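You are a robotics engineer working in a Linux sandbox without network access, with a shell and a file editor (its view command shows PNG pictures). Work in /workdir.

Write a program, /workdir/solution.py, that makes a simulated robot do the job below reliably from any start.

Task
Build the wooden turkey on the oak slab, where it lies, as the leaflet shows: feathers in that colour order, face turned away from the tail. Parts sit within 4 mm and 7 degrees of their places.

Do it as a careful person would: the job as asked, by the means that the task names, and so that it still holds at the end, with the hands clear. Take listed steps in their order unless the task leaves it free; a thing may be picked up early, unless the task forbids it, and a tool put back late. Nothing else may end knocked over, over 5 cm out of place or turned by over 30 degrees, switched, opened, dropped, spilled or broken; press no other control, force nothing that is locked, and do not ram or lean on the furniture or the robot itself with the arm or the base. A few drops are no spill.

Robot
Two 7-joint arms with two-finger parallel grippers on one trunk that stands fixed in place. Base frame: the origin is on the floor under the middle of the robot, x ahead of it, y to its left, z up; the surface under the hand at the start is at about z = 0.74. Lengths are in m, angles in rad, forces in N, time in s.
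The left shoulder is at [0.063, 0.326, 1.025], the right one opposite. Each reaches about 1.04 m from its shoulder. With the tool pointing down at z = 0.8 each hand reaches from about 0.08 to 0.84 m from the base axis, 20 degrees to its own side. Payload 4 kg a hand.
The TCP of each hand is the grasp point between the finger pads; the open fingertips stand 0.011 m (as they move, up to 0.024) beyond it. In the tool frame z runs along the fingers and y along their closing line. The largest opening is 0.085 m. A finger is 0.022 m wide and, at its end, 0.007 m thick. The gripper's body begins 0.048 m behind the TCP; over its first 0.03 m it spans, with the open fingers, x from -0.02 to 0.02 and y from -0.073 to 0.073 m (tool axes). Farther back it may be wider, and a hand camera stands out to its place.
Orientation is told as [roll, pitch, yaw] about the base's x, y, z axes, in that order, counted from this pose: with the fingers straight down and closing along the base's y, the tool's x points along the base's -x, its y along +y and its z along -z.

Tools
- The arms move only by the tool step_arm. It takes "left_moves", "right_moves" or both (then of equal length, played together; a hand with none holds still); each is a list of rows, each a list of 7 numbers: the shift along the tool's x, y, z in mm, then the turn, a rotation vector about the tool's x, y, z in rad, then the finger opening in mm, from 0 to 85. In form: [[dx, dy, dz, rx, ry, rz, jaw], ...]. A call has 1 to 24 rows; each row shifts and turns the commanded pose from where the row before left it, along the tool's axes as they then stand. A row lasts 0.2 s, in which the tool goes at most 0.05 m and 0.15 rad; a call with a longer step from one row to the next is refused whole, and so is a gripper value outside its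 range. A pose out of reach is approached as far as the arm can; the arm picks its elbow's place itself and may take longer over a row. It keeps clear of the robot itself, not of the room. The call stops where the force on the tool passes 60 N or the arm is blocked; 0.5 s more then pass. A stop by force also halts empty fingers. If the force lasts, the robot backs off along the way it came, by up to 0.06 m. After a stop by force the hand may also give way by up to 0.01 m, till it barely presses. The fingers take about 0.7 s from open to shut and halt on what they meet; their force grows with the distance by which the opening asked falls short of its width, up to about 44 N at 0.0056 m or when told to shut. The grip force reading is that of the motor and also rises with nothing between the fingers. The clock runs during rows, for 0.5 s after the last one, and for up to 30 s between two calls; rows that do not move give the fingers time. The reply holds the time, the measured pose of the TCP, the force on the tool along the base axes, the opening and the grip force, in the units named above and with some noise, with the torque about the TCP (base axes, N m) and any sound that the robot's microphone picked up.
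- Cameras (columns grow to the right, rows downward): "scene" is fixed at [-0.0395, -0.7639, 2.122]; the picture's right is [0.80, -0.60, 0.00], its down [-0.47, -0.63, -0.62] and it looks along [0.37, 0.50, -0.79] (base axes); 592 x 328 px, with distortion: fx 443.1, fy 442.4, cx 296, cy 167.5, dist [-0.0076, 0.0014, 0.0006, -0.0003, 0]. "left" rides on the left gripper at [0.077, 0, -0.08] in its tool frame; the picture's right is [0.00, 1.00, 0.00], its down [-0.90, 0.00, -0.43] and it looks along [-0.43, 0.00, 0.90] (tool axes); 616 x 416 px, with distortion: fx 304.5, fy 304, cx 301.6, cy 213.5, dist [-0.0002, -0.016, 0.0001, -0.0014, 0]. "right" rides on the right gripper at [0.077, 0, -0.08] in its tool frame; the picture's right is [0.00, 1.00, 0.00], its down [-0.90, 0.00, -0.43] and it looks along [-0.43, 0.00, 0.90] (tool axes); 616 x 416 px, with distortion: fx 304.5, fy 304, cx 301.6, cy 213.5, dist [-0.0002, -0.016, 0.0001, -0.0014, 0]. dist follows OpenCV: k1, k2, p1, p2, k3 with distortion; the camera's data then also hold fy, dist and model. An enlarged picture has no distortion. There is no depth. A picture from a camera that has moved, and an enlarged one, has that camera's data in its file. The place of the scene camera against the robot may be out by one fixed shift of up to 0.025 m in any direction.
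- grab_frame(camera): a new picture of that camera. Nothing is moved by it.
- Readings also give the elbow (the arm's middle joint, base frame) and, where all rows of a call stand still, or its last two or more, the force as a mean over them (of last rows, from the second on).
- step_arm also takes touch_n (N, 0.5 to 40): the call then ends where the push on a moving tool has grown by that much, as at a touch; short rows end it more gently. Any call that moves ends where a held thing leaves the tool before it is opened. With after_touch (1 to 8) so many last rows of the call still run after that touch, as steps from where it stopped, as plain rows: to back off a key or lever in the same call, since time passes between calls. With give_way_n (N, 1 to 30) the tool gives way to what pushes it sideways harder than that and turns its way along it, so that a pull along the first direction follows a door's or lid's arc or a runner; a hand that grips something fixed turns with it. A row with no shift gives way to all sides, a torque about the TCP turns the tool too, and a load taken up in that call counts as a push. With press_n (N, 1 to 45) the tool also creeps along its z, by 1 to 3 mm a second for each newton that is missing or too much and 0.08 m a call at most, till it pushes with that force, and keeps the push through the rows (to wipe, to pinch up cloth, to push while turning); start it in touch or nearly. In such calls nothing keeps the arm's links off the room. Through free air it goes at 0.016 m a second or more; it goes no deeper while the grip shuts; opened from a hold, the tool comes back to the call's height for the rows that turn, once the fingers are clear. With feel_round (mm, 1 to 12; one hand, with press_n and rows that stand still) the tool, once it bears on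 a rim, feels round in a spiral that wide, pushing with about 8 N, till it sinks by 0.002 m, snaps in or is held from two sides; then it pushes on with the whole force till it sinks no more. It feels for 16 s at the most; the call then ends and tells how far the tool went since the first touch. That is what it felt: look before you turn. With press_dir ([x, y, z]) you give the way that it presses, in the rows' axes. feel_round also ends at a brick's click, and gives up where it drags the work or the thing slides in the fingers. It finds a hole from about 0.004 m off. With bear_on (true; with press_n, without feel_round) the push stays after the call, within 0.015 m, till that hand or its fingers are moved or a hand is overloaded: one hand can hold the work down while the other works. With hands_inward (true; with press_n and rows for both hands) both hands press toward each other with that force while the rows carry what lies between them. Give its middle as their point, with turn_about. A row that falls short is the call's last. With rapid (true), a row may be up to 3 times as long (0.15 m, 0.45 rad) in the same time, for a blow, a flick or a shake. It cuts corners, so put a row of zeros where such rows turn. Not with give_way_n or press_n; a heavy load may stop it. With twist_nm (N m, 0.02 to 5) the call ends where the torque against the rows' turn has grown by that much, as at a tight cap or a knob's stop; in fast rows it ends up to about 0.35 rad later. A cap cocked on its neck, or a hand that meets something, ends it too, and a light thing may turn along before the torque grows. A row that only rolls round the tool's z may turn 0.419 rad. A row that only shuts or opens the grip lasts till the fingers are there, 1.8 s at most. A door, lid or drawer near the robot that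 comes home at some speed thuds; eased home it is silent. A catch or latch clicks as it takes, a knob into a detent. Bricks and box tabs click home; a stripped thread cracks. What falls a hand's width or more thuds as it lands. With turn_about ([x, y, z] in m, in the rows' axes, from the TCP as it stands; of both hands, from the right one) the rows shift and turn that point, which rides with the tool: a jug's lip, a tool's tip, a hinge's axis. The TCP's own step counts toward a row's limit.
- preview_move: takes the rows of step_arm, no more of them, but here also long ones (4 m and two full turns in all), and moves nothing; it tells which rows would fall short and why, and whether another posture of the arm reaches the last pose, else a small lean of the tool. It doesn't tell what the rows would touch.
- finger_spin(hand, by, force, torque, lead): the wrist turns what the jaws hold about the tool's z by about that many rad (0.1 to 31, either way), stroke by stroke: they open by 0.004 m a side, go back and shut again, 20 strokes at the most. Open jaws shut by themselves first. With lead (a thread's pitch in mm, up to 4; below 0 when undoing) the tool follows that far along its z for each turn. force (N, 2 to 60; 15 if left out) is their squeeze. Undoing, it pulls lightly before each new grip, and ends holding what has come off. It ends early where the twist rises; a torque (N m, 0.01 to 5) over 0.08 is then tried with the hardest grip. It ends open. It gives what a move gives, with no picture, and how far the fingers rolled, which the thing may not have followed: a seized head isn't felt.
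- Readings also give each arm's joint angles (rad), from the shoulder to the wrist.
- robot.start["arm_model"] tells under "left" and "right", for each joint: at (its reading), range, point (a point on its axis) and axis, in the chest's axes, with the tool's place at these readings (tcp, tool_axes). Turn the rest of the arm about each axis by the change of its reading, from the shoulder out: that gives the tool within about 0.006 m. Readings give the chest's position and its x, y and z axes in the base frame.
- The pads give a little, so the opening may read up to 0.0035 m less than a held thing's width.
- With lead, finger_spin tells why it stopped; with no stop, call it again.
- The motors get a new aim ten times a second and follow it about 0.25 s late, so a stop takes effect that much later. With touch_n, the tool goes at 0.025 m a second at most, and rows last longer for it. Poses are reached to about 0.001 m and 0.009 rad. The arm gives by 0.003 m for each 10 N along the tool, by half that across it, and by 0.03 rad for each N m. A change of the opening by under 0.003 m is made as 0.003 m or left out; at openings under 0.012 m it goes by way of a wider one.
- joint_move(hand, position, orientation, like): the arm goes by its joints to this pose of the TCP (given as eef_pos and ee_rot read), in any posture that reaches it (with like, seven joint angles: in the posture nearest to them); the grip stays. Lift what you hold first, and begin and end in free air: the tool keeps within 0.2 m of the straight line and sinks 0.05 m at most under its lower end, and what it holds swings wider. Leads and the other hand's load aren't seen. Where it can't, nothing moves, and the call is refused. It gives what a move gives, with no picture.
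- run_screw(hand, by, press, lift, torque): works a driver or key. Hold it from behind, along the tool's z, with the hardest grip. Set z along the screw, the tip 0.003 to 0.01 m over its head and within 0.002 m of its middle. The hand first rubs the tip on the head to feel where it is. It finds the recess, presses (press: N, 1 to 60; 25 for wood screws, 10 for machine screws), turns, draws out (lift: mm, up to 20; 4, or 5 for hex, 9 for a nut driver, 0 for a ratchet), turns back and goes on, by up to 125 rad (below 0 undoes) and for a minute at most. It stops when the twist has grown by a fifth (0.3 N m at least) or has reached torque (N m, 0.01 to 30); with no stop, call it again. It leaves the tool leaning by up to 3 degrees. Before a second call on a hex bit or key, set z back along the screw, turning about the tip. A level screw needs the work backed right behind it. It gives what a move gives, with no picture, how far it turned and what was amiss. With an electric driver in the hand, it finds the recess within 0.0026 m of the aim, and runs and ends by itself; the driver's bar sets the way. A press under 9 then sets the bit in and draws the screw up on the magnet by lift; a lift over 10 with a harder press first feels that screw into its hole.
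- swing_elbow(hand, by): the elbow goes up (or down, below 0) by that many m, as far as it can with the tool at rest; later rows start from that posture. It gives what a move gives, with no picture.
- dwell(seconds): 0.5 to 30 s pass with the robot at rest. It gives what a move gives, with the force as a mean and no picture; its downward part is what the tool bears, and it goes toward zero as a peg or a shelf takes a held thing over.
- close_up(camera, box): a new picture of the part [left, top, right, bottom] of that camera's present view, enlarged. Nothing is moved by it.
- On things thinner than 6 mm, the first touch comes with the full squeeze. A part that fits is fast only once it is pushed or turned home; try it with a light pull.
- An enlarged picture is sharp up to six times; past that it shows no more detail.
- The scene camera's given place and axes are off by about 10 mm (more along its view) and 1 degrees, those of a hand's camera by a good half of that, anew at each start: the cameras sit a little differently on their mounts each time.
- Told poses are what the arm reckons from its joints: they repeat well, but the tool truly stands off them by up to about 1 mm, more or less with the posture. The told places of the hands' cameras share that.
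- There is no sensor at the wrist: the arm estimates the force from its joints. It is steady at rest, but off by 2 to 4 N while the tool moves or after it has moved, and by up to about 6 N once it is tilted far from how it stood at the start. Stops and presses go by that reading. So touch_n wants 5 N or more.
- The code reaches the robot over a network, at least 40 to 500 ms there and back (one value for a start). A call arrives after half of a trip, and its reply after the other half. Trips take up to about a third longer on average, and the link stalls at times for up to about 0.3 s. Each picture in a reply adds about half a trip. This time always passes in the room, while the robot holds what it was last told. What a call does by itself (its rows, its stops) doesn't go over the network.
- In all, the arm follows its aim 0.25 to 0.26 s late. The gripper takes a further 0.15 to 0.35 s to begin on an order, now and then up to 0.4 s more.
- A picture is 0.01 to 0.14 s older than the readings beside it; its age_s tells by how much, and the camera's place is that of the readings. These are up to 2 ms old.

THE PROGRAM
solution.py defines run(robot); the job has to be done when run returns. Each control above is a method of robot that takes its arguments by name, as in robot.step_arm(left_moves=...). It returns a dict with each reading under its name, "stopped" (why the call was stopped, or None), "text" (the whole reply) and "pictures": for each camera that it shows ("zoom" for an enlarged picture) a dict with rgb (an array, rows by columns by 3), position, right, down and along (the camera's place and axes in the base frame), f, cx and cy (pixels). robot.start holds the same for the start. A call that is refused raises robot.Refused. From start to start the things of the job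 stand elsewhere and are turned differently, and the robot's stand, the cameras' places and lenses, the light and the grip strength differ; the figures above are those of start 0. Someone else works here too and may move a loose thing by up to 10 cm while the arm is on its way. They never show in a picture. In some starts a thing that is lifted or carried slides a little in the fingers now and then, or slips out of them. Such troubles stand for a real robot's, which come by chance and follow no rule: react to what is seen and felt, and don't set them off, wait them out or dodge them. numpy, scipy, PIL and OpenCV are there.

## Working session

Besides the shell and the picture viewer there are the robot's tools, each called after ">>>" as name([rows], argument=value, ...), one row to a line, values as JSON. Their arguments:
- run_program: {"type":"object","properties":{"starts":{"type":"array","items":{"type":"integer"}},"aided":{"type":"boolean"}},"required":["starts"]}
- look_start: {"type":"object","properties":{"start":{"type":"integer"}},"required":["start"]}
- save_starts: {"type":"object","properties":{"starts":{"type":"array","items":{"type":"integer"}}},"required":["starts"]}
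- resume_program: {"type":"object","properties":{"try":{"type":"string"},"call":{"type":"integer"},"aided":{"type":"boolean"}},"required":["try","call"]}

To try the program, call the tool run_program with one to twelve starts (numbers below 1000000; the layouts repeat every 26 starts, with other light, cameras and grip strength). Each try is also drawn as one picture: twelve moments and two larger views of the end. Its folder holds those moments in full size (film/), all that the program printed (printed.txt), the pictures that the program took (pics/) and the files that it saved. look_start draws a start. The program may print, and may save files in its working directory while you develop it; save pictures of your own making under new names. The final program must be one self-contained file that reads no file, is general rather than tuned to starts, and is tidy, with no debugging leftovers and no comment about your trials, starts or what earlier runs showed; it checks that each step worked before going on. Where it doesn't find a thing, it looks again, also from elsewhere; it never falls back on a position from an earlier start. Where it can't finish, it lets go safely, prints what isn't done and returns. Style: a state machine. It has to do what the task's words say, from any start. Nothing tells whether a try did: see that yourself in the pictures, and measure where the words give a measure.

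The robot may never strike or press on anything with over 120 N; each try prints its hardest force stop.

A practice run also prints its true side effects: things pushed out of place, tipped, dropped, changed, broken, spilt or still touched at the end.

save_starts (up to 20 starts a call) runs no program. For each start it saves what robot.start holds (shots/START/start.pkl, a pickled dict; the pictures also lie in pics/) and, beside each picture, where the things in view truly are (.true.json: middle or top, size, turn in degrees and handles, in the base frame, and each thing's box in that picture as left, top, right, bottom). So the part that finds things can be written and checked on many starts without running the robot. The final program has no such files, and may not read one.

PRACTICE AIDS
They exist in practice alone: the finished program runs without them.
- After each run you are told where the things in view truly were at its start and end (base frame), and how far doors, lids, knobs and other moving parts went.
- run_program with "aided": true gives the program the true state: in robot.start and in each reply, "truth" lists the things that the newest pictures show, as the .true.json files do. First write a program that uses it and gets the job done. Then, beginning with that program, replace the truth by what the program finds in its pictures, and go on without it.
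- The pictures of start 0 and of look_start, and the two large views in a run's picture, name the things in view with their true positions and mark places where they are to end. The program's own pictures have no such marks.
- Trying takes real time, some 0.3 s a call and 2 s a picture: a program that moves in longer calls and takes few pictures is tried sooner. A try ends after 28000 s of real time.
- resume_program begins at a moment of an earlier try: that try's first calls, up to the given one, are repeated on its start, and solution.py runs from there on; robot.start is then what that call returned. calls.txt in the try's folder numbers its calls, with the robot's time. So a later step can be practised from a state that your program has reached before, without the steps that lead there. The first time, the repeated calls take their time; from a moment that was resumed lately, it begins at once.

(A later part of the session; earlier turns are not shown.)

```bash
cd /workdir; cat > tab.py <<'E'
import json,pickle,glob
import numpy as np
for s in range(26):
    T={}
    for c in ['scene','left','right']:
        for t in json.load(open(f'shots/{s}/pics/000_{c}.true.json'))['things']:
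            T[(t['name'],tuple(t['centre']))]=t
    d=pickle.load(open(f'shots/{s}/start.pkl','rb'))
    b=[t for t in T.values() if t['name']=='oak slab']
    if not b: print(s,'no slab', [t['name'] for t in T.values()]); continue
    b=b[0]
    print('---',s,'slab',b['centre'],b['yaw'],'L',d['left_eef_pos'],'R',d['right_eef_pos'])
    bc=np.array(b['centre'])
    for t in sorted(T.values(),key=lambda t:t['name']):
        if t['name']=='oak slab':continue
        if 'feather' in t['name']:continue
        print('   ',t['name'].ljust(15),np.round(np.array(t['centre'])-[bc[0],bc[1],0],3),t['yaw'],t['tilt'],t['foot_top_z'], {k:v for k,v in t.items() if k not in('name','centre','yaw','tilt','foot_top_z','size','box')} or '')
    print('    F',[(t['name'][0],*np.round(np.array(t['centre'])-[bc[0],bc[1],0],3)[:2].tolist(),t['yaw']) for t in sorted(T.values(),key=lambda t:t['centre']) if 'feather' in t['name']])
E
python3 tab.py | tail -n +21
```

```text
--- 2 slab [0.64, 0.125, 0.771] -90.0 L [0.5151, 0.3697, 1.017] R [0.4582, -0.5885, 1.0253]
    tail holder     [ 0.16  -0.26   0.807] -90.0 0 [0.749, 0.866] 
    turkey board    [0.045 0.    0.753] -90.0 0 [0.74, 0.766] 
    turkey body     [ 0.015 -0.22   0.796] 85.0 0 [0.748, 0.844] 
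    turkey hat      [0.138 0.087 0.762] -112.0 0 [0.748, 0.776] 
    turkey head     [ 0.09  -0.221  0.759] 6.0 72 [0.728, 0.79] 
    turkey wing     [ 0.055 -0.235  0.789] -90.0 0 [0.748, 0.83] 
    turkey wing     [ 0.055 -0.3    0.789] -90.0 0 [0.748, 0.83] 
    wooden pumpkin  [ 0.161 -0.017  0.768] 57.0 0 [0.748, 0.788] 
    F [('o', -0.057, 0.17, -90.0), ('y', -0.057, 0.23, -90.0), ('r', -0.057, 0.29, -90.0), ('o', 0.063, 0.17, -90.0), ('r', 0.063, 0.23, -90.0), ('g', 0.063, 0.29, -90.0), ('y', 0.063, 0.35, -90.0)]
--- 3 slab [0.59, -0.025, 0.771] -90.0 L [0.4166, 0.1954, 1.0864] R [0.4128, -0.2027, 1.1006]
    tail holder     [ 0.16  -0.26   0.807] -90.0 0 [0.749, 0.866] 
    turkey body     [ 0.104 -0.205  0.796] -85.0 0 [0.748, 0.844] 
    turkey hat      [0.186 0.019 0.762] 73.0 0 [0.748, 0.776] 
    turkey head     [-0.003 -0.253  0.758] -26.0 79 [0.727, 0.79] 
    turkey wing     [ 0.055 -0.235  0.789] -90.0 0 [0.748, 0.83] 
    turkey wing     [ 0.055 -0.3    0.789] -90.0 0 [0.748, 0.83] 
    wooden pumpkin  [ 0.178 -0.05   0.768] -17.0 0 [0.748, 0.788] 
    F [('o', -0.057, 0.17, -90.0), ('y', -0.057, 0.23, -90.0), ('r', -0.057, 0.29, -90.0), ('o', 0.063, 0.17, -90.0), ('r', 0.063, 0.23, -90.0), ('g', 0.063, 0.29, -90.0), ('y', 0.063, 0.35, -90.0)]
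--- 4 slab [0.59, 0.125, 0.771] -90.0 L [0.4228, 0.3429, 1.0855] R [0.462, -0.5821, 1.0448]
    tail holder     [ 0.16  -0.26   0.807] -90.0 0 [0.749, 0.866] 
    turkey body     [-0.008 -0.224  0.796] 51.0 3 [0.747, 0.845] 
    turkey hat      [0.151 0.106 0.762] -61.0 0 [0.748, 0.776] 
    turkey head     [ 0.205 -0.173  0.757] -98.0 77 [0.728, 0.787] 
    turkey wing     [ 0.055 -0.235  0.789] -90.0 0 [0.748, 0.83] 
    turkey wing     [ 0.055 -0.3    0.789] -90.0 0 [0.748, 0.83] 
    wooden pumpkin  [ 0.138 -0.008  0.768] 129.0 0 [0.748, 0.788] 
    F [('o', -0.057, 0.17, -90.0), ('y', -0.057, 0.23, -90.0), ('r', -0.057, 0.29, -90.0), ('o', 0.063, 0.17, -90.0), ('r', 0.063, 0.23, -90.0), ('g', 0.063, 0.29, -90.0), ('y', 0.063, 0.35, -90.0)]
--- 5 slab [0.59, 0.025, 0.771] -90.0 L [0.5018, 0.209, 1.0446] R [0.5158, -0.1695, 1.0234]
    tail holder     [ 0.16  -0.26   0.807] -90.0 0 [0.749, 0.866] 
    turkey board    [0.045 0.    0.753] -90.0 0 [0.74, 0.766] 
    turkey body     [-0.227 -0.159  0.788] -97.0 0 [0.74, 0.836] 
    turkey hat      [0.147 0.106 0.762] 81.0 0 [0.748, 0.776] 
    turkey head     [ 0.099 -0.208  0.762] 108.0 88 [0.746, 0.778] 
    turkey wing     [ 0.055 -0.235  0.789] -90.0 0 [0.748, 0.83] 
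    turkey wing     [ 0.055 -0.3    0.789] -90.0 0 [0.748, 0.83] 
    wooden pumpkin  [ 0.147 -0.049  0.768] 29.0 0 [0.748, 0.788] 
    F [('o', -0.057, 0.17, -90.0), ('y', -0.057, 0.23, -90.0), ('r', -0.057, 0.29, -90.0), ('o', 0.063, 0.17, -90.0), ('r', 0.063, 0.23, -90.0), ('g', 0.063, 0.29, -90.0), ('y', 0.063, 0.35, -90.0)]
--- 6 slab [0.64, 0.125, 0.771] -90.0 L [0.2668, 0.6074, 1.091] R [0.455, -0.0685, 1.056]
    tail holder     [ 0.16  -0.26   0.807] -90.0 0 [0.749, 0.866] 
    turkey board    [0.045 0.    0.753] -90.0 0 [0.74, 0.766] 
    turkey body     [-0.188 -0.167  0.758] 106.0 90 [0.74, 0.776] 
    turkey hat      [0.123 0.026 0.762] -169.0 0 [0.748, 0.776] 
    turkey head     [ 0.009 -0.287  0.758] 163.0 79 [0.727, 0.79] 
    turkey wing     [ 0.055 -0.235  0.789] -90.0 0 [0.748, 0.83] 
    turkey wing     [ 0.055 -0.3    0.789] -90.0 0 [0.748, 0.83] 
    wooden pumpkin  [ 0.129 -0.082  0.768] -13.0 0 [0.748, 0.788] 
    F [('o', -0.057, 0.17, -90.0), ('y', -0.057, 0.23, -90.0), ('r', -0.057, 0.29, -90.0), ('o', 0.063, 0.17, -90.0), ('r', 0.063, 0.23, -90.0), ('g', 0.063, 0.29, -90.0), ('y', 0.063, 0.35, -90.0)]
--- 7 slab [0.59, -0.025, 0.771] -90.0 L [0.5105, 0.1861, 1.0245] R [0.4754, -0.2635, 1.0681]
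    tail holder     [ 0.16  -0.26   0.807] -90.0 0 [0.749, 0.866] 
    turkey board    [0.045 0.    0.753] -90.0 0 [0.74, 0.766] 
    turkey body     [-0.021 -0.298  0.778] 7.0 92 [0.747, 0.81] 
    turkey hat      [0.165 0.077 0.762] 89.0 0 [0.748, 0.776] 
    turkey head     [ 0.015 -0.439  0.75 ] 92.0 79 [0.719, 0.782] 
    turkey wing     [ 0.055 -0.235  0.789] -90.0 0 [0.748, 0.83] 
    turkey wing     [ 0.055 -0.3    0.789] -90.0 0 [0.748, 0.83] 
    wooden pumpkin  [ 0.15  -0.06   0.768] -90.0 0 [0.748, 0.788] 
    F [('o', -0.057, 0.17, -90.0), ('y', -0.057, 0.23, -90.0), ('r', -0.057, 0.29, -90.0), ('o', 0.063, 0.17, -90.0), ('r', 0.063, 0.23, -90.0), ('g', 0.063, 0.29, -90.0), ('y', 0.063, 0.35, -90.0)]
--- 8 slab [0.59, -0.025, 0.771] -90.0 L [0.4976, 0.2178, 1.0266] R [0.468, -0.2765, 1.0208]
    tail holder     [ 0.16  -0.26   0.807] -90.0 0 [0.749, 0.866] 
    turkey board    [0.045 0.    0.753] -90.0 0 [0.74, 0.766] 
    turkey body     [-0.037 -0.396  0.788] 32.0 0 [0.74, 0.836] 
    turkey hat      [0.124 0.026 0.762] 175.0 0 [0.748, 0.776] 
    turkey head     [ 0.045 -0.174  0.758] 25.0 79 [0.727, 0.79] 
    turkey wing     [ 0.055 -0.235  0.789] -90.0 0 [0.748, 0.83] 
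    turkey wing     [ 0.055 -0.3    0.789] -90.0 0 [0.748, 0.83] 
    wooden pumpkin  [ 0.158 -0.04   0.768] 10.0 0 [0.748, 0.788] 
    F [('o', -0.057, 0.17, -90.0), ('y', -0.057, 0.23, -90.0), ('r', -0.057, 0.29, -90.0), ('o', 0.063, 0.17, -90.0), ('r', 0.063, 0.23, -90.0), ('g', 0.063, 0.29, -90.0), ('y', 0.063, 0.35, -90.0)]
--- 9 slab [0.59, 0.025, 0.771] -90.0 L [0.5219, 0.2623, 1.0393] R [0.4189, -0.1897, 1.0893]
    tail holder     [ 0.16  -0.26   0.807] -90.0 0 [0.749, 0.866] 
    turkey board    [0.045 0.    0.753] -90.0 0 [0.74, 0.766] 
    turkey body     [-0.238 -0.196  0.788] 106.0 0 [0.74, 0.836] 
    turkey hat      [0.183 0.003 0.762] -8.0 0 [0.748, 0.776] 
    turkey head     [ 0.108 -0.391  0.757] -177.0 77 [0.728, 0.787] 
    turkey wing     [ 0.055 -0.235  0.789] -90.0 0 [0.748, 0.83] 
    turkey wing     [ 0.055 -0.3    0.789] -90.0 0 [0.748, 0.83] 
    wooden pumpkin  [ 0.125 -0.01   0.768] -174.0 0 [0.748, 0.788] 
    F [('o', -0.057, 0.17, -90.0), ('y', -0.057, 0.23, -90.0), ('r', -0.057, 0.29, -90.0), ('o', 0.063, 0.17, -90.0), ('r', 0.063, 0.23, -90.0), ('g', 0.063, 0.29, -90.0), ('y', 0.063, 0.35, -90.0)]
--- 10 slab [0.59, 0.025, 0.771] -90.0 L [0.4845, 0.2455, 1.0295] R [0.5178, -0.1653, 1.004]
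    tail holder     [ 0.16  -0.26   0.807] -90.0 0 [0.749, 0.866] 
    turkey board    [0.045 0.    0.753] -90.0 0 [0.74, 0.766] 
    turkey body     [-0.226 -0.145  0.788] -156.0 0 [0.74, 0.836] 
    turkey hat      [0.158 0.004 0.762] 24.0 0 [0.748, 0.776] 
    turkey head     [ 0.245 -0.327  0.75 ] -5.0 79 [0.719, 0.782] 
    turkey wing     [ 0.055 -0.235  0.789] -90.0 0 [0.748, 0.83] 
    turkey wing     [ 0.055 -0.3    0.789] -90.0 0 [0.748, 0.83] 
    wooden pumpkin  [ 0.145 -0.088  0.768] 56.0 0 [0.748, 0.788] 
    F [('o', -0.057, 0.17, -90.0), ('y', -0.057, 0.23, -90.0), ('r', -0.057, 0.29, -90.0), ('o', 0.063, 0.17, -90.0), ('r', 0.063, 0.23, -90.0), ('g', 0.063, 0.29, -90.0), ('y', 0.063, 0.35, -90.0)]
--- 11 slab [0.59, 0.025, 0.771] -90.0 L [0.4671, 0.2789, 1.0763] R [0.4281, -0.1691, 1.0799]
    tail holder     [ 0.16  -0.26   0.807] -90.0 0 [0.749, 0.866] 
    turkey board    [0.045 0.    0.753] -90.0 0 [0.74, 0.766] 
    turkey body     [ 0.026 -0.176  0.796] -179.0 0 [0.748, 0.844] 
    turkey hat      [0.143 0.104 0.762] -141.0 0 [0.748, 0.776] 
    turkey head     [ 0.041 -0.403  0.75 ] 93.0 79 [0.719, 0.782] 
    turkey wing     [ 0.055 -0.235  0.789] -90.0 0 [0.748, 0.83] 
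    turkey wing     [ 0.055 -0.3    0.789] -90.0 0 [0.748, 0.83] 
    wooden pumpkin  [ 0.186 -0.022  0.768] 92.0 0 [0.748, 0.788] 
    F [('o', -0.057, 0.17, -90.0), ('y', -0.057, 0.23, -90.0), ('r', -0.057, 0.29, -90.0), ('o', 0.063, 0.17, -90.0), ('r', 0.063, 0.23, -90.0), ('g', 0.063, 0.29, -90.0), ('y', 0.063, 0.35, -90.0)]
--- 12 slab [0.59, 0.025, 0.771] -90.0 L [0.4717, 0.2694, 1.0461] R [0.5032, -0.2047, 1.0493]
    tail holder     [ 0.16  -0.26   0.807] -90.0 0 [0.749, 0.866] 
    turkey board    [0.045 0.    0.753] -90.0 0 [0.74, 0.766] 
    turkey body     [-0.051 -0.266  0.796] -36.0 0 [0.748, 0.844] 
    turkey hat      [0.156 0.101 0.762] -172.0 0 [0.748, 0.776] 
    turkey head     [ 0.011 -0.413  0.75 ] -152.0 79 [0.719, 0.782] 
    turkey wing     [ 0.055 -0.235  0.789] -90.0 0 [0.748, 0.83] 
    turkey wing     [ 0.055 -0.3    0.789] -90.0 0 [0.748, 0.83] 
    wooden pumpkin  [ 0.172 -0.044  0.768] -18.0 0 [0.748, 0.788] 
    F [('o', -0.057, 0.17, -90.0), ('y', -0.057, 0.23, -90.0), ('r', -0.057, 0.29, -90.0), ('o', 0.063, 0.17, -90.0), ('r', 0.063, 0.23, -90.0), ('g', 0.063, 0.29, -90.0), ('y', 0.063, 0.35, -90.0)]
--- 13 slab [0.59, 0.025, 0.771] -90.0 L [0.3072, 0.5761, 1.0708] R [0.5111, -0.1847, 1.0217]
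    tail holder     [ 0.16  -0.26   0.807] -90.0 0 [0.749, 0.866] 
    turkey board    [0.045 0.    0.753] -90.0 0 [0.74, 0.766] 
    turkey body     [-0.289 -0.129  0.788] 107.0 0 [0.74, 0.836] 
    turkey hat      [0.131 0.029 0.762] 101.0 0 [0.748, 0.776] 
    turkey head     [ 0.094 -0.237  0.762] 117.0 88 [0.746, 0.778] 
    turkey wing     [ 0.055 -0.235  0.789] -90.0 0 [0.748, 0.83] 
    turkey wing     [ 0.055 -0.3    0.789] -90.0 0 [0.748, 0.83] 
    wooden pumpkin  [ 0.154 -0.102  0.768] 152.0 0 [0.748, 0.788] 
    F [('o', -0.057, 0.17, -90.0), ('y', -0.057, 0.23, -90.0), ('r', -0.057, 0.29, -90.0), ('o', 0.063, 0.17, -90.0), ('r', 0.063, 0.23, -90.0), ('g', 0.063, 0.29, -90.0), ('y', 0.063, 0.35, -90.0)]
--- 14 slab [0.59, -0.025, 0.771] -90.0 L [0.4174, 0.1923, 1.083] R [0.4818, -0.2521, 1.0545]
    tail holder     [ 0.16  -0.26   0.807] -90.0 0 [0.749, 0.866] 
    turkey board    [0.045 0.    0.753] -90.0 0 [0.74, 0.766] 
    turkey body     [-0.174 -0.147  0.788] -1.0 0 [0.74, 0.836] 
    turkey hat      [0.181 0.096 0.762] 42.0 0 [0.748, 0.776] 
    turkey head     [-0.04  -0.419  0.754] -109.0 90 [0.74, 0.769] 
    turkey wing     [ 0.055 -0.235  0.789] -90.0 0 [0.748, 0.83] 
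    turkey wing     [ 0.055 -0.3    0.789] -90.0 0 [0.748, 0.83] 
    wooden pumpkin  [ 0.144 -0.08   0.768] 59.0 0 [0.748, 0.788] 
    F [('o', -0.057, 0.17, -90.0), ('y', -0.057, 0.23, -90.0), ('r', -0.057, 0.29, -90.0), ('o', 0.063, 0.17, -90.0), ('r', 0.063, 0.23, -90.0), ('g', 0.063, 0.29, -90.0), ('y', 0.063, 0.35, -90.0)]
--- 15 slab [0.59, 0.025, 0.771] -90.0 L [0.5062, 0.1975, 1.0182] R [0.4406, -0.1313, 1.1006]
    tail holder     [ 0.16  -0.26   0.807] -90.0 0 [0.749, 0.866] 
    turkey board    [0.045 0.    0.753] -90.0 0 [0.74, 0.766] 
    turkey body     [-0.222 -0.166  0.788] -61.0 0 [0.74, 0.836] 
    turkey hat      [0.151 0.103 0.762] 116.0 0 [0.748, 0.776] 
    turkey head     [ 0.284 -0.256  0.75 ] -78.0 79 [0.719, 0.782] 
    turkey wing     [ 0.055 -0.235  0.789] -90.0 0 [0.748, 0.83] 
    turkey wing     [ 0.055 -0.3    0.789] -90.0 0 [0.748, 0.83] 
    wooden pumpkin  [ 0.159 -0.101  0.768] -164.0 0 [0.748, 0.788] 
    F [('o', -0.057, 0.17, -90.0), ('y', -0.057, 0.23, -90.0), ('r', -0.057, 0.29, -90.0), ('o', 0.063, 0.17, -90.0), ('r', 0.063, 0.23, -90.0), ('g', 0.063, 0.29, -90.0), ('y', 0.063, 0.35, -90.0)]
--- 16 slab [0.59, 0.025, 0.771] -90.0 L [0.4912, 0.2316, 1.0585] R [0.4321, -0.1567, 1.1036]
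    tail holder     [ 0.16  -0.26   0.807] -90.0 0 [0.749, 0.866] 
    turkey board    [0.045 0.    0.753] -90.0 0 [0.74, 0.766] 
    turkey body     [-0.185 -0.174  0.788] 18.0 0 [0.74, 0.836] 
    turkey hat      [0.15  0.06  0.762] -90.0 0 [0.748, 0.776] 
    turkey head     [ 0.01  -0.294  0.758] -15.0 79 [0.727, 0.79] 
    turkey wing     [ 0.055 -0.235  0.789] -90.0 0 [0.748, 0.83] 
    turkey wing     [ 0.055 -0.3    0.789] -90.0 0 [0.748, 0.83] 
    wooden pumpkin  [ 0.167 -0.023  0.768] -45.0 0 [0.748, 0.788] 
    F [('o', -0.057, 0.17, -90.0), ('y', -0.057, 0.23, -90.0), ('r', -0.057, 0.29, -90.0), ('o', 0.063, 0.17, -90.0), ('r', 0.063, 0.23, -90.0), ('g', 0.063, 0.29, -90.0), ('y', 0.063, 0.35, -90.0)]
--- 17 slab [0.59, 0.025, 0.771] -90.0 L [0.5221, 0.2687, 1.0003] R [0.5159, -0.1703, 0.9976]
    tail holder     [ 0.16  -0.26   0.807] -90.0 0 [0.749, 0.866] 
    turkey board    [0.045 0.    0.753] -90.0 0 [0.74, 0.766] 
    turkey body     [ 0.02  -0.187  0.785] -118.0 60 [0.733, 0.837] 
    turkey hat      [0.177 0.054 0.762] -165.0 0 [0.748, 0.776] 
    turkey head     [ 0.265 -0.318  0.75 ] -33.0 79 [0.719, 0.782] 
    turkey wing     [ 0.058 -0.238  0.789] -91.0 8 [0.746, 0.832] 
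    turkey wing     [ 0.055 -0.3    0.789] -90.0 0 [0.748, 0.83] 
    wooden pumpkin  [ 0.15  -0.06   0.768] -90.0 0 [0.748, 0.788] 
    F [('o', -0.057, 0.17, -90.0), ('y', -0.057, 0.23, -90.0), ('r', -0.057, 0.29, -90.0), ('o', 0.063, 0.17, -90.0), ('r', 0.063, 0.23, -90.0), ('g', 0.063, 0.29, -90.0), ('y', 0.063, 0.35, -90.0)]
--- 18 slab [0.59, 0.075, 0.771] -90.0 L [0.4892, 0.2379, 1.0625] R [0.516, -0.1712, 1.0283]
    tail holder     [ 0.16  -0.26   0.807] -90.0 0 [0.749, 0.866] 
    turkey board    [0.045 0.    0.753] -90.0 0 [0.74, 0.766] 
    turkey body     [ 0.118 -0.423  0.788] -75.0 0 [0.74, 0.836] 
    turkey hat      [0.181 0.045 0.762] -104.0 0 [0.748, 0.776] 
    turkey head     [ 0.145 -0.131  0.758] -170.0 79 [0.727, 0.79] 
    turkey wing     [ 0.055 -0.235  0.789] -90.0 0 [0.748, 0.83] 
    turkey wing     [ 0.055 -0.3    0.789] -90.0 0 [0.748, 0.83] 
    wooden pumpkin  [ 0.118 -0.054  0.768] 2.0 0 [0.748, 0.788] 
    F [('o', -0.057, 0.17, -90.0), ('y', -0.057, 0.23, -90.0), ('r', -0.057, 0.29, -90.0), ('o', 0.063, 0.17, -90.0), ('r', 0.063, 0.23, -90.0), ('g', 0.063, 0.29, -90.0), ('y', 0.063, 0.35, -90.0)]
--- 19 slab [0.59, 0.025, 0.771] -90.0 L [0.4282, 0.1672, 1.0993] R [0.4361, -0.1471, 1.0767]
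    tail holder     [ 0.16  -0.26   0.807] -90.0 0 [0.749, 0.866] 
    turkey board    [0.045 0.    0.753] -90.0 0 [0.74, 0.766] 
    turkey body     [ 0.016 -0.168  0.796] 168.0 0 [0.748, 0.844] 
    turkey hat      [0.138 0.074 0.762] -166.0 0 [0.748, 0.776] 
    turkey head     [ 0.087 -0.387  0.757] -167.0 68 [0.719, 0.794] 
    turkey wing     [ 0.055 -0.235  0.789] -90.0 0 [0.748, 0.83] 
    turkey wing     [ 0.055 -0.3    0.789] -90.0 0 [0.748, 0.83] 
    wooden pumpkin  [ 0.179 -0.053  0.768] 62.0 0 [0.748, 0.788] 
    F [('o', -0.057, 0.17, -90.0), ('y', -0.057, 0.23, -90.0), ('r', -0.057, 0.29, -90.0), ('o', 0.063, 0.17, -90.0), ('r', 0.063, 0.23, -90.0), ('g', 0.063, 0.29, -90.0), ('y', 0.063, 0.35, -90.0)]
--- 20 slab [0.59, -0.025, 0.771] -90.0 L [0.4951, 0.2243, 1.0616] R [0.4261, -0.174, 1.0883]
    tail holder     [ 0.16  -0.26   0.807] -90.0 0 [0.749, 0.866] 
    turkey board    [0.045 0.    0.753] -90.0 0 [0.74, 0.766] 
    turkey body     [-0.134 -0.142  0.788] -77.0 0 [0.74, 0.836] 
    turkey hat      [0.163 0.107 0.762] 141.0 0 [0.748, 0.776] 
    turkey head     [-0.02  -0.348  0.759] -21.0 83 [0.731, 0.787] 
    turkey wing     [ 0.055 -0.235  0.789] -90.0 0 [0.748, 0.83] 
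    turkey wing     [ 0.055 -0.3    0.789] -90.0 0 [0.748, 0.83] 
    wooden pumpkin  [ 0.183 -0.036  0.768] 31.0 0 [0.748, 0.788] 
    F [('o', -0.057, 0.17, -90.0), ('y', -0.057, 0.23, -90.0), ('r', -0.057, 0.29, -90.0), ('o', 0.063, 0.17, -90.0), ('r', 0.063, 0.23, -90.0), ('g', 0.063, 0.29, -90.0), ('y', 0.063, 0.35, -90.0)]
--- 21 slab [0.59, 0.025, 0.771] -90.0 L [0.4275, 0.1698, 1.085] R [0.4442, -0.1196, 1.0795]
    tail holder     [ 0.16  -0.26   0.807] -90.0 0 [0.749, 0.866] 
    turkey board    [0.045 0.    0.753] -90.0 0 [0.74, 0.766] 
    turkey body     [ 0.083 -0.422  0.788] 53.0 0 [0.74, 0.836] 
    turkey hat      [0.167 0.094 0.762] -18.0 0 [0.748, 0.776] 
    turkey head     [-0.152 -0.131  0.75 ] -6.0 79 [0.719, 0.782] 
    turkey wing     [ 0.055 -0.235  0.789] -90.0 0 [0.748, 0.83] 
    turkey wing     [ 0.055 -0.3    0.789] -90.0 0 [0.748, 0.83] 
    wooden pumpkin  [ 0.123 -0.018  0.768] -79.0 0 [0.748, 0.788] 
    F [('o', -0.057, 0.17, -90.0), ('y', -0.057, 0.23, -90.0), ('r', -0.057, 0.29, -90.0), ('o', 0.063, 0.17, -90.0), ('r', 0.063, 0.23, -90.0), ('g', 0.063, 0.29, -90.0), ('y', 0.063, 0.35, -90.0)]
--- 22 slab [0.59, 0.025, 0.771] -90.0 L [0.4889, 0.238, 1.0693] R [0.4125, -0.204, 1.0787]
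    tail holder     [ 0.16  -0.26   0.807] -90.0 0 [0.749, 0.866] 
    turkey board    [0.045 0.    0.753] -90.0 0 [0.74, 0.766] 
    turkey body     [-0.096 -0.486  0.758] 158.0 90 [0.74, 0.776] 
    turkey hat      [0.182 0.011 0.762] -17.0 0 [0.748, 0.776] 
    turkey head     [ 0.006 -0.216  0.759] 29.0 83 [0.731, 0.787] 
    turkey wing     [ 0.055 -0.235  0.789] -90.0 0 [0.748, 0.83] 
    turkey wing     [ 0.055 -0.3    0.789] -90.0 0 [0.748, 0.83] 
    wooden pumpkin  [ 0.128 -0.054  0.768] 85.0 0 [0.748, 0.788] 
    F [('o', -0.057, 0.17, -90.0), ('y', -0.057, 0.23, -90.0), ('r', -0.057, 0.29, -90.0), ('o', 0.063, 0.17, -90.0), ('r', 0.063, 0.23, -90.0), ('g', 0.063, 0.29, -90.0), ('y', 0.063, 0.35, -90.0)]
--- 23 slab [0.59, 0.125, 0.771] -90.0 L [0.4765, 0.2605, 1.0638] R [0.5322, -0.1109, 1.0092]
    tail holder     [ 0.16  -0.26   0.807] -90.0 0 [0.749, 0.866] 
    turkey board    [0.045 0.    0.753] -90.0 0 [0.74, 0.766] 
    turkey body     [ 0.095 -0.258  0.796] 87.0 0 [0.748, 0.844] 
    turkey hat      [0.181 0.028 0.762] 151.0 0 [0.748, 0.776] 
    turkey head     [-0.008 -0.147  0.759] 37.0 70 [0.731, 0.788] 
    turkey wing     [ 0.055 -0.235  0.789] -90.0 0 [0.748, 0.83] 
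    turkey wing     [ 0.055 -0.3    0.789] -90.0 0 [0.748, 0.83] 
    wooden pumpkin  [ 0.124 -0.064  0.768] 21.0 0 [0.748, 0.788] 
    F [('o', -0.057, 0.17, -90.0), ('y', -0.057, 0.23, -90.0), ('r', -0.057, 0.29, -90.0), ('o', 0.063, 0.17, -90.0), ('r', 0.063, 0.23, -90.0), ('g', 0.063, 0.29, -90.0), ('y', 0.063, 0.35, -90.0)]
--- 24 slab [0.59, 0.075, 0.771] -90.0 L [0.4608, 0.288, 1.0711] R [0.4505, -0.0923, 1.0921]
    tail holder     [ 0.16  -0.26   0.807] -90.0 0 [0.749, 0.866] 
    turkey board    [0.045 0.    0.753] -90.0 0 [0.74, 0.766] 
    turkey body     [-0.013 -0.335  0.796] -85.0 0 [0.748, 0.844] 
    turkey hat      [0.174 0.084 0.762] 155.0 0 [0.748, 0.776] 
    turkey head     [ 0.095 -0.168  0.758] 130.0 79 [0.727, 0.79] 
    turkey wing     [ 0.055 -0.235  0.789] -90.0 0 [0.748, 0.83] 
    turkey wing     [ 0.055 -0.3    0.789] -90.0 0 [0.748, 0.83] 
    wooden pumpkin  [ 0.136 -0.004  0.768] 121.0 0 [0.748, 0.788] 
    F [('o', -0.057, 0.17, -90.0), ('y', -0.057, 0.23, -90.0), ('r', -0.057, 0.29, -90.0), ('o', 0.063, 0.17, -90.0), ('r', 0.063, 0.23, -90.0), ('g', 0.063, 0.29, -90.0), ('y', 0.063, 0.35, -90.0)]
--- 25 slab [0.59, 0.075, 0.771] -90.0 L [0.4798, 0.2548, 1.0043] R [0.4475, -0.1056, 1.0438]
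    tail holder     [ 0.16  -0.26   0.807] -90.0 0 [0.749, 0.866] 
    turkey board    [0.045 0.    0.753] -90.0 0 [0.74, 0.766] 
    turkey body     [-0.01  -0.338  0.796] 79.0 0 [0.748, 0.844] 
    turkey hat      [0.126 0.005 0.762] -118.0 0 [0.748, 0.776] 
    turkey head     [ 0.124 -0.156  0.758] -93.0 79 [0.727, 0.79] 
    turkey wing     [ 0.055 -0.235  0.789] -90.0 0 [0.748, 0.83] 
    turkey wing     [ 0.055 -0.3    0.789] -90.0 0 [0.748, 0.83] 
    wooden pumpkin  [ 0.181 -0.059  0.768] -173.0 0 [0.748, 0.788] 
    F [('o', -0.057, 0.17, -90.0), ('y', -0.057, 0.23, -90.0), ('r', -0.057, 0.29, -90.0), ('o', 0.063, 0.17, -90.0), ('r', 0.063, 0.23, -90.0), ('g', 0.063, 0.29, -90.0), ('y', 0.063, 0.35, -90.0)]
```

```bash
cd /workdir; mkdir -p v; cat > mont.py <<'E'
import pickle,sys,cv2,numpy as np
def get(s,c): return pickle.load(open(f'shots/{s}/start.pkl','rb'))['pictures'][c]['rgb'][:,:,::-1]
for n,ss in enumerate([range(0,9),range(9,18),range(17,26)]):
    ims=[get(s,'right').copy() for s in ss]
    for s,i in zip(ss,ims): cv2.putText(i,str(s),(5,25),0,0.9,(255,255,255),2)
    cv2.imwrite(f'v/m{n}.png',np.vstack([np.hstack(ims[i:i+3]) for i in (0,3,6)]))
cv2.imwrite('v/s2.png',cv2.resize(get(2,'scene'),None,fx=2.5,fy=2.5,interpolation=cv2.INTER_CUBIC))
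E
python3 mont.py
```

```text
(no output)
```

View /workdir/v/m0.png

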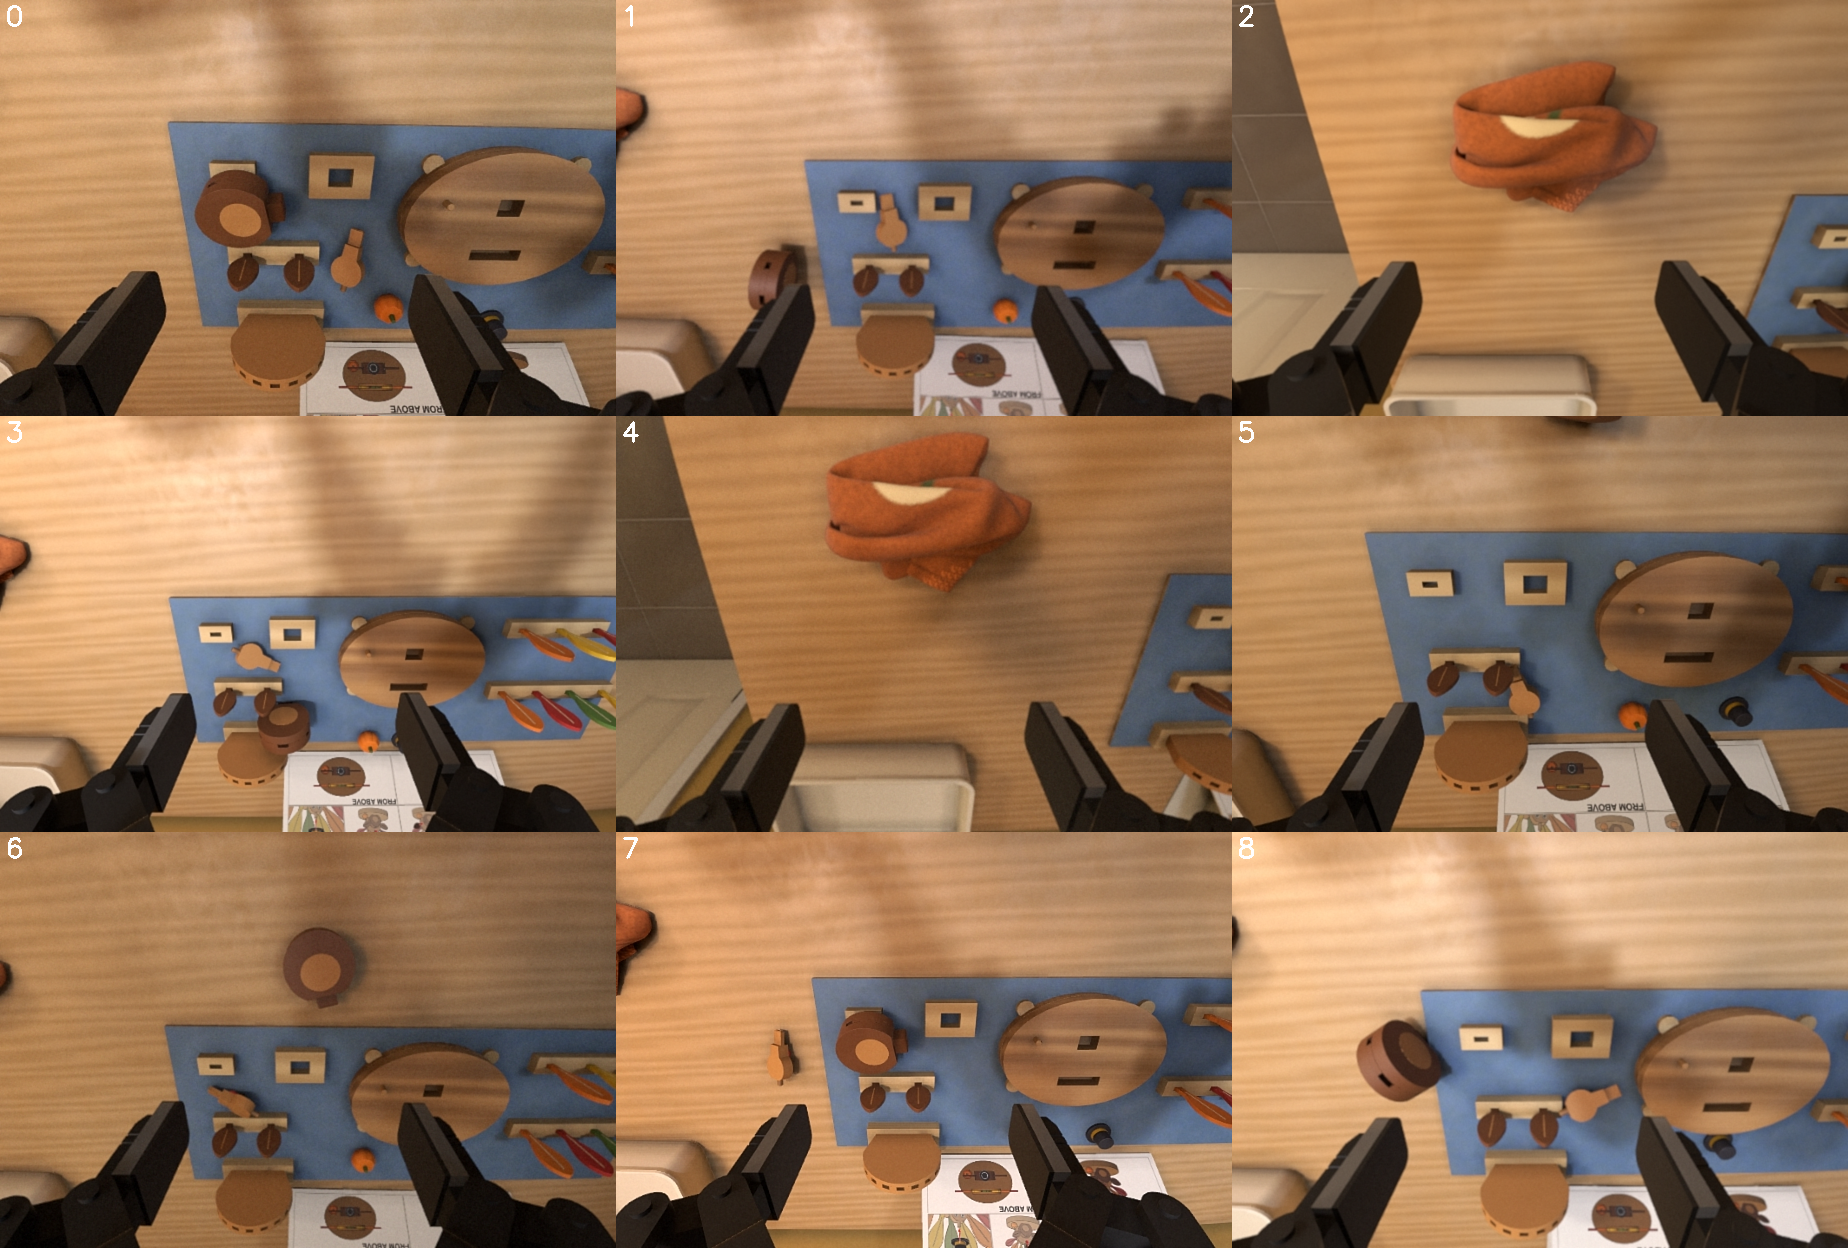

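View /workdir/v/s2.png

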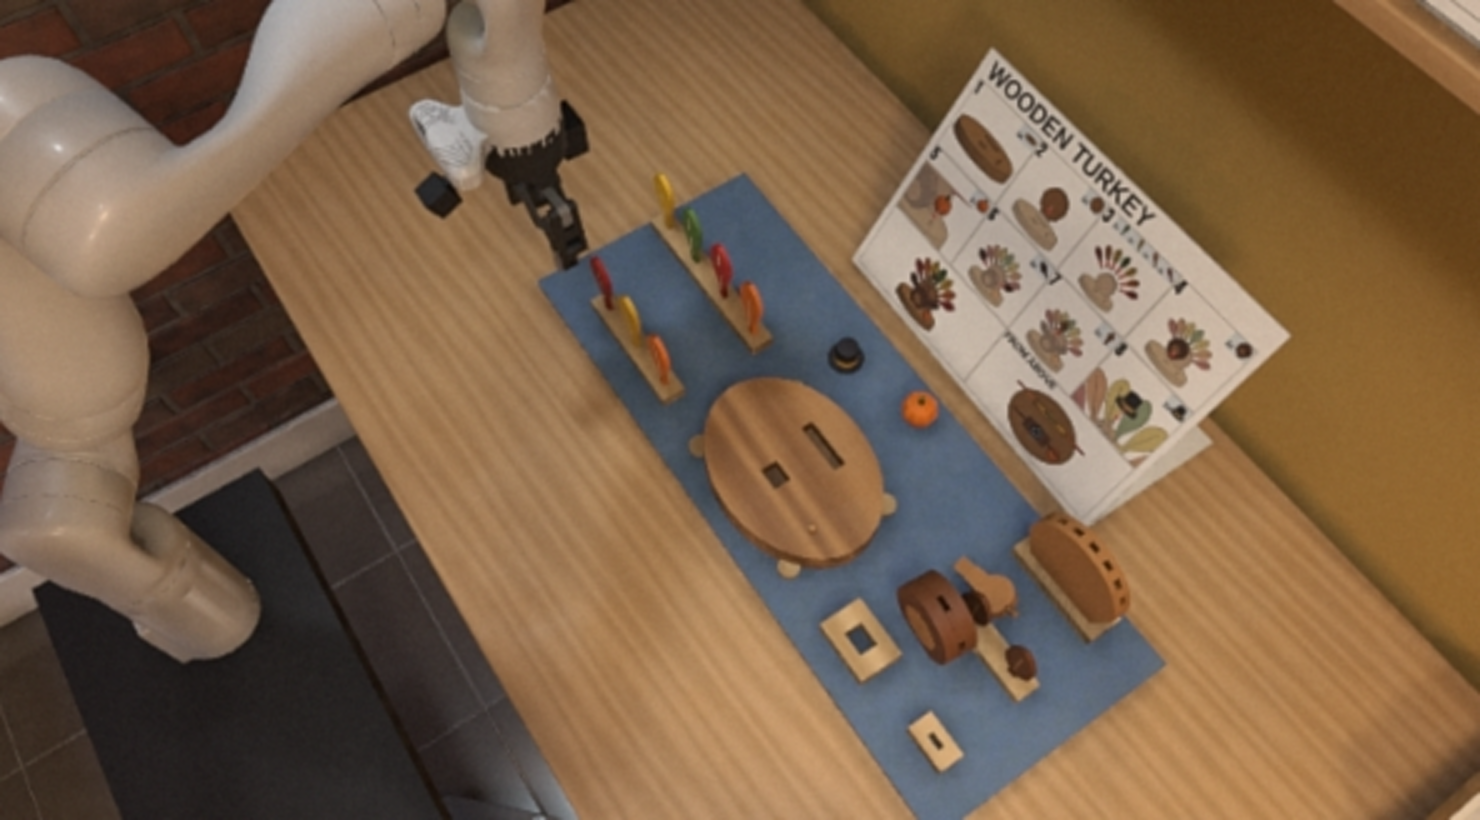

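```bash
cd /workdir; cat > solution.py <<'E'
import numpy as np, pickle, cv2
from scipy.spatial.transform import Rotation as Rot
R0=np.diag([-1.,1,-1])
def pose(r,h):
    return np.array(r[h+'_eef_pos']), Rot.from_euler('xyz',r[h+'_ee_rot']).as_matrix()@R0
def ori(roll=0,pitch=0,yaw=0): return Rot.from_euler('xyz',[roll,pitch,yaw],degrees=True).as_matrix()@R0
class B:
    def __init__(s,robot): s.r=robot; s.last=robot.start; s.n=0
    def go(s,h,p,R,jaw=85):
        p0,Ra=pose(s.last,h); p=np.array(p)
        rv=Rot.from_matrix(Ra.T@R).as_rotvec()
        n=int(max(np.linalg.norm(p-p0)/0.04,np.linalg.norm(rv)/0.13))+1
        rows=[];Rc=Ra
        for i in range(n):
            rows.append([*(Rc.T@(p-p0)/n*1000),*(rv/n),jaw]); Rc=Rc@Rot.from_rotvec(rv/n).as_matrix()
        rows=[[float(x) for x in r] for r in rows]
        for i in range(0,n,24):
            s.last=s.r.step_arm(**{h+'_moves':rows[i:i+24]})
        print(s.last['text'], list(s.last.get('pictures',{})))
    def save(s,r,name):
        for k,p in r['pictures'].items():
            pickle.dump(p,open(f'{name}_{k}.pkl','wb'))
            cv2.imwrite(f'{name}_{k}.png',p['rgb'][:,:,::-1])
def run(robot):
    b=B(robot)
    print([a for a in dir(robot) if not a.startswith('_')])
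    r=robot.close_up(camera='scene',box=[335,15,520,215]); print(r['text']); b.save(r,'sc')
    print({k:(v if k!='rgb' else v.shape) for k,v in r['pictures']['zoom'].items()})
    b.go('left',[0.45,0.5,1.05],ori())
    b.go('right',[0.66,0.10,1.03],ori(0,-35,0))
    r=robot.grab_frame(camera='right'); print(r['text']); b.save(r,'leaf')
    for i,box in enumerate([[100,0,516,280],[100,0,308,140],[308,0,516,140],[100,140,308,280],[308,140,516,280]]):
        r=robot.close_up(camera='right',box=box); b.save(r,f'leaf{i}')
    print(robot.start.get('truth'))
E
```

```text
(no output)
```

>>> run_program(starts=[2], aided=true)

```text
start 2: the program ran to its end; ended at 10 s after 9 calls; force stops 0; side effects: none; picture: runs/004_start2/film.png
truly, at the start (base frame, m): tail holder middle [0.8, -0.135, 0.807], turned -90.0 degrees; red feather middle [0.583, 0.415, 0.804], turned -90.0 degrees; orange feather middle [0.703, 0.295, 0.804], turned -90.0 degrees; yellow feather middle [0.583, 0.355, 0.804], turned -90.0 degrees; green feather middle [0.703, 0.415, 0.804], turned -90.0 degrees; yellow feather middle [0.703, 0.475, 0.804], turned -90.0 degrees; orange feather middle [0.583, 0.295, 0.804], turned -90.0 degrees; red feather middle [0.703, 0.355, 0.804], turned -90.0 degrees; turkey body middle [0.655, -0.095, 0.796], turned 85.0 degrees; turkey wing middle [0.695, -0.11, 0.789], turned -90.0 degrees; turkey wing middle [0.695, -0.175, 0.789], turned -90.0 degrees; turkey head middle [0.73, -0.096, 0.759], turned 6.0 degrees; turkey hat middle [0.778, 0.212, 0.762], turned -112.0 degrees; wooden pumpkin middle [0.801, 0.108, 0.768], turned 57.0 degrees; oak slab middle [0.64, 0.125, 0.771], turned -90.0 degrees; turkey board middle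 [0.685, 0.125, 0.753], turned -90.0 degrees
truly, at the end (base frame, m): tail holder middle [0.8, -0.135, 0.807], turned -90.0 degrees; red feather middle [0.583, 0.415, 0.804], turned -90.0 degrees; orange feather middle [0.703, 0.295, 0.804], turned -90.0 degrees; yellow feather middle [0.583, 0.355, 0.804], turned -90.0 degrees; green feather middle [0.703, 0.415, 0.804], turned -90.0 degrees; yellow feather middle [0.703, 0.475, 0.804], turned -90.0 degrees; orange feather middle [0.583, 0.295, 0.804], turned -90.0 degrees; red feather middle [0.703, 0.355, 0.804], turned -90.0 degrees; turkey body middle [0.655, -0.095, 0.796], turned 85.0 degrees; turkey wing middle [0.695, -0.11, 0.789], turned -90.0 degrees; turkey wing middle [0.695, -0.175, 0.789], turned -90.0 degrees; turkey head middle [0.73, -0.096, 0.759], turned 6.0 degrees; turkey hat middle [0.778, 0.212, 0.762], turned -112.0 degrees; wooden pumpkin middle [0.801, 0.108, 0.768], turned 57.0 degrees; oak slab middle [0.64, 0.125, 0.771], turned -90.0 degrees; turkey board middle [0.685, 0.125, 0.753], turned -90.0 degrees
rt by 0.038 m and 0.035 rad)
right joints allow a turn about the tool's z of: [0.0, -6.109]
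chest position: [0.0002, 0.0, 1.0247]
chest axes: [[1.0, 0.0, 0.0], [0.0, 1.0, 0.0], [0.0, 0.0, 1.0]] []
taken
[{'name': 'tail holder', 'centre': [0.8, -0.135, 0.807], 'size': [0.12, 0.02, 0.117], 'yaw': -90.0, 'tilt': 0, 'foot_top_z': [0.749, 0.866]}, {'name': 'red feather', 'centre': [0.583, 0.415, 0.804], 'size': [0.036, 0.006, 0.112], 'yaw': -90.0, 'tilt': 2, 'foot_top_z': [0.748, 0.86]}, {'name': 'orange feather', 'centre': [0.703, 0.295, 0.804], 'size': [0.036, 0.006, 0.112], 'yaw': -90.0, 'tilt': 2, 'foot_top_z': [0.748, 0.86]}, {'name': 'yellow feather', 'centre': [0.583, 0.355, 0.804], 'size': [0.036, 0.006, 0.112], 'yaw': -90.0, 'tilt': 2, 'foot_top_z': [0.748, 0.86]}, {'name': 'green feather', 'centre': [0.703, 0.415, 0.804], 'size': [0.036, 0.006, 0.112], 'yaw': -90.0, 'tilt': 2, 'foot_top_z': [0.748, 0.86]}, {'name': 'yellow feather', 'centre': [0.703, 0.475, 0.804], 'size': [0.036, 0.006, 0.112], 'yaw': -90.0, 'tilt': 2, 'foot_top_z': [0.748, 0.86]}, {'name': 'orange feather', 'centre': [0.583, 0.295, 0.804], 'size': [0.036, 0.006, 0.112], 'yaw': -90.0, 'tilt': 2, 'foot_top_z': [0.748, 0.86]}, {'name': 'red feather', 'centre': [0.703, 0.355, 0.804], 'size': [0.036, 0.006, 0.112], 'yaw': -90.0, 'tilt': 2, 'foot_top_z': [0.748, 0.86]}, {'name': 'turkey body', 'centre': [0.655, -0.095, 0.796], 'size': [0.086, 0.036, 0.096], 'yaw': 85.0, 'tilt': 0, 'foot_top_z': [0.748, 0.844]}, {'name': 'turkey wing', 'centre': [0.695, -0.11, 0.789], 'size': [0.036, 0.006, 0.082], 'yaw': -90.0, 'tilt': 0, 'foot_top_z': [0.748, 0.83]}, {'name': 'turkey wing', 'centre': [0.695, -0.175, 0.789], 'size': [0.036, 0.006, 0.082], 'yaw': -90.0, 'tilt': 0, 'foot_top_z': [0.748, 0.83]}, {'name': 'turkey head', 'centre': [0.73, -0.096, 0.759], 'size': [0.041, 0.029, 0.086], 'yaw': 6.0, 'tilt':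 72, 'foot_top_z': [0.728, 0.79]}, {'name': 'turkey hat', 'centre': [0.778, 0.212, 0.762], 'size': [0.042, 0.04, 0.028], 'yaw': -112.0, 'tilt': 0, 'foot_top_z': [0.748, 0.776]}, {'name': 'wooden pumpkin', 'centre': [0.801, 0.108, 0.768], 'size': [0.04, 0.04, 0.04], 'yaw': 57.0, 'tilt': 0, 'foot_top_z': [0.748, 0.788]}, {'name': 'oak slab', 'centre': [0.64, 0.125, 0.771], 'size': [0.229, 0.169, 0.046], 'yaw': -90.0, 'tilt': 0, 'foot_top_z': [0.748, 0.794]}, {'name': 'turkey board', 'centre': [0.685, 0.125, 0.753], 'size': [0.76, 0.3, 0.026], 'yaw': -90.0, 'tilt': 0, 'foot_top_z': [0.74, 0.766]}]
```

```bash
cd /workdir; ls -R runs/004_start2 | head -60; cat runs/004_start2/calls.txt; cut -c1-300 runs/004_start2/printed.txt | head -70
```

```text
runs/004_start2:
calls.txt
film
film.png
leaf0_zoom.pkl
leaf0_zoom.png
leaf1_zoom.pkl
leaf1_zoom.png
leaf2_zoom.pkl
leaf2_zoom.png
leaf3_zoom.pkl
leaf3_zoom.png
leaf4_zoom.pkl
leaf4_zoom.png
leaf_right.pkl
leaf_right.png
pics
printed.txt
sc_zoom.pkl
sc_zoom.png
solution.py

runs/004_start2/film:
00_0s.png
01_0s.png
02_0s.png
03_7s.png
04_7s.png
05_7s.png
06_7s.png
07_7s.png
08_7s.png
09_10s.png
10_10s.png
11_10s.png

runs/004_start2/pics:
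000_left.json
000_left.png
000_right.json
000_right.png
000_scene.json
000_scene.png
001_zoom.json
001_zoom.png
005_right.json
005_right.png
006_zoom.json
006_zoom.png
007_zoom.json
007_zoom.png
008_zoom.json
008_zoom.png
009_zoom.json
009_zoom.png
010_zoom.json
010_zoom.png
1 0.2 s close_up
2 2.0 s step_arm
3 7.1 s step_arm
4 7.4 s grab_frame
5 7.9 s close_up
6 8.4 s close_up
7 8.9 s close_up
8 9.4 s close_up
9 9.8 s close_up
['Refused', 'start']
1.63 times; it has an f, cx and cy of its own
{'position': array([ 0.3329, -0.2616,  1.8516]), 'right': array([ 0.8237, -0.567 ,  0.    ]), 'down': array([-0.5057, -0.7347, -0.4522]), 'along': array([ 0.2564,  0.3725, -0.8919]), 'f': 723.6, 'cx': 93.0, 'cy': 250.4, 'age_s': 0.044, 'rgb': (328, 592, 3)}
time_s: 2.0
left_eef_pos: [0.4498, 0.5003, 1.0507]
left_ee_rot: [-0.004, -0.002, -0.002]
left_force: [1.3, -0.3, 0.1]
left_torque: [0.05, -0.01, -0.03]
left_opening: 0.0853
left_grip_force: 0.0
left_joint angles: [0.253, 0.374, 0.969, 1.529, -0.314, 1.403, -2.403]
left_elbow: [0.215, 0.2981, 1.415]
right_eef_pos: [0.4583, -0.5884, 1.0252]
right_ee_rot: [0.002, 0.0, 0.0]
right_force: [0.3, 0.2, -0.4]
right_torque: [0.01, 0.13, -0.05]
right_opening: 0.0853
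right_grip_force: 0.0
right_joint angles: [-0.284, 0.429, 0.456, 1.41, -0.188, 1.346, -2.396]
right_elbow: [0.2291, -0.3862, 1.406]
left joints allow a turn about the tool's z of: [5.934, -1.396]
chest position: [0.0002, 0.0, 1.0247]
chest axes: [[1.0, 0.0001, 0.0], [-0.0001, 1.0, 0.0], [0.0, 0.0, 1.0]] []
time_s: 7.1
left_eef_pos: [0.4498, 0.5002, 1.0497]
left_ee_rot: [0.0, 0.0, 0.0]
left_force: [1.2, 0.3, 0.5]
left_torque: [-0.1, -0.05, -0.09]
left_opening: 0.0853
left_grip_force: 0.1
left_joint angles: [0.257, 0.375, 0.97, 1.531, -0.312, 1.4, -2.407]
left_elbow: [0.216, 0.298, 1.4138]
right_eef_pos: [0.638, 0.0251, 1.0279]
right_ee_rot: [-0.002, -0.543, 0.0]
right_force: [-0.2, -2.0, 1.4]
right_torque: [0.22, 0.11, 0.05]
right_opening: 0.0853
right_grip_force: 0.0
right_joint angles: [1.223, 1.319, 2.11, 1.222, -1.539, 1.614, -3.065]
right_elbow: [0.2131, 0.049, 1.124]
right hand out of reach, approached as far as the arm can: row 17 (row 17: joint 7 at its end (1 is at the shoulder); short by 0.038 m and 0.035 rad)
right joints allow a turn about the tool's z of: [0.0, -6.109]
chest position: [0.0002, 0.0, 1.0247]
chest axes: [[1.0, 0.0, 0.0], [0.0, 1.0, 0.0], [0.0, 0.0, 1.0]] []
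taken
[{'name': 'tail holder', 'centre': [0.8, -0.135, 0.807], 'size': [0.12, 0.02, 0.117], 'yaw': -90.0, 'tilt': 0, 'foot_top_z': [0.749, 0.866]}, {'name': 'red feather', 'centre': [0.583, 0.415, 0.804], 'size': [0.036, 0.006, 0.112], 'yaw': -90.0, 'tilt': 2, 'foot_top_z': [0.748, 0.86]}, {'name': 'orang
```

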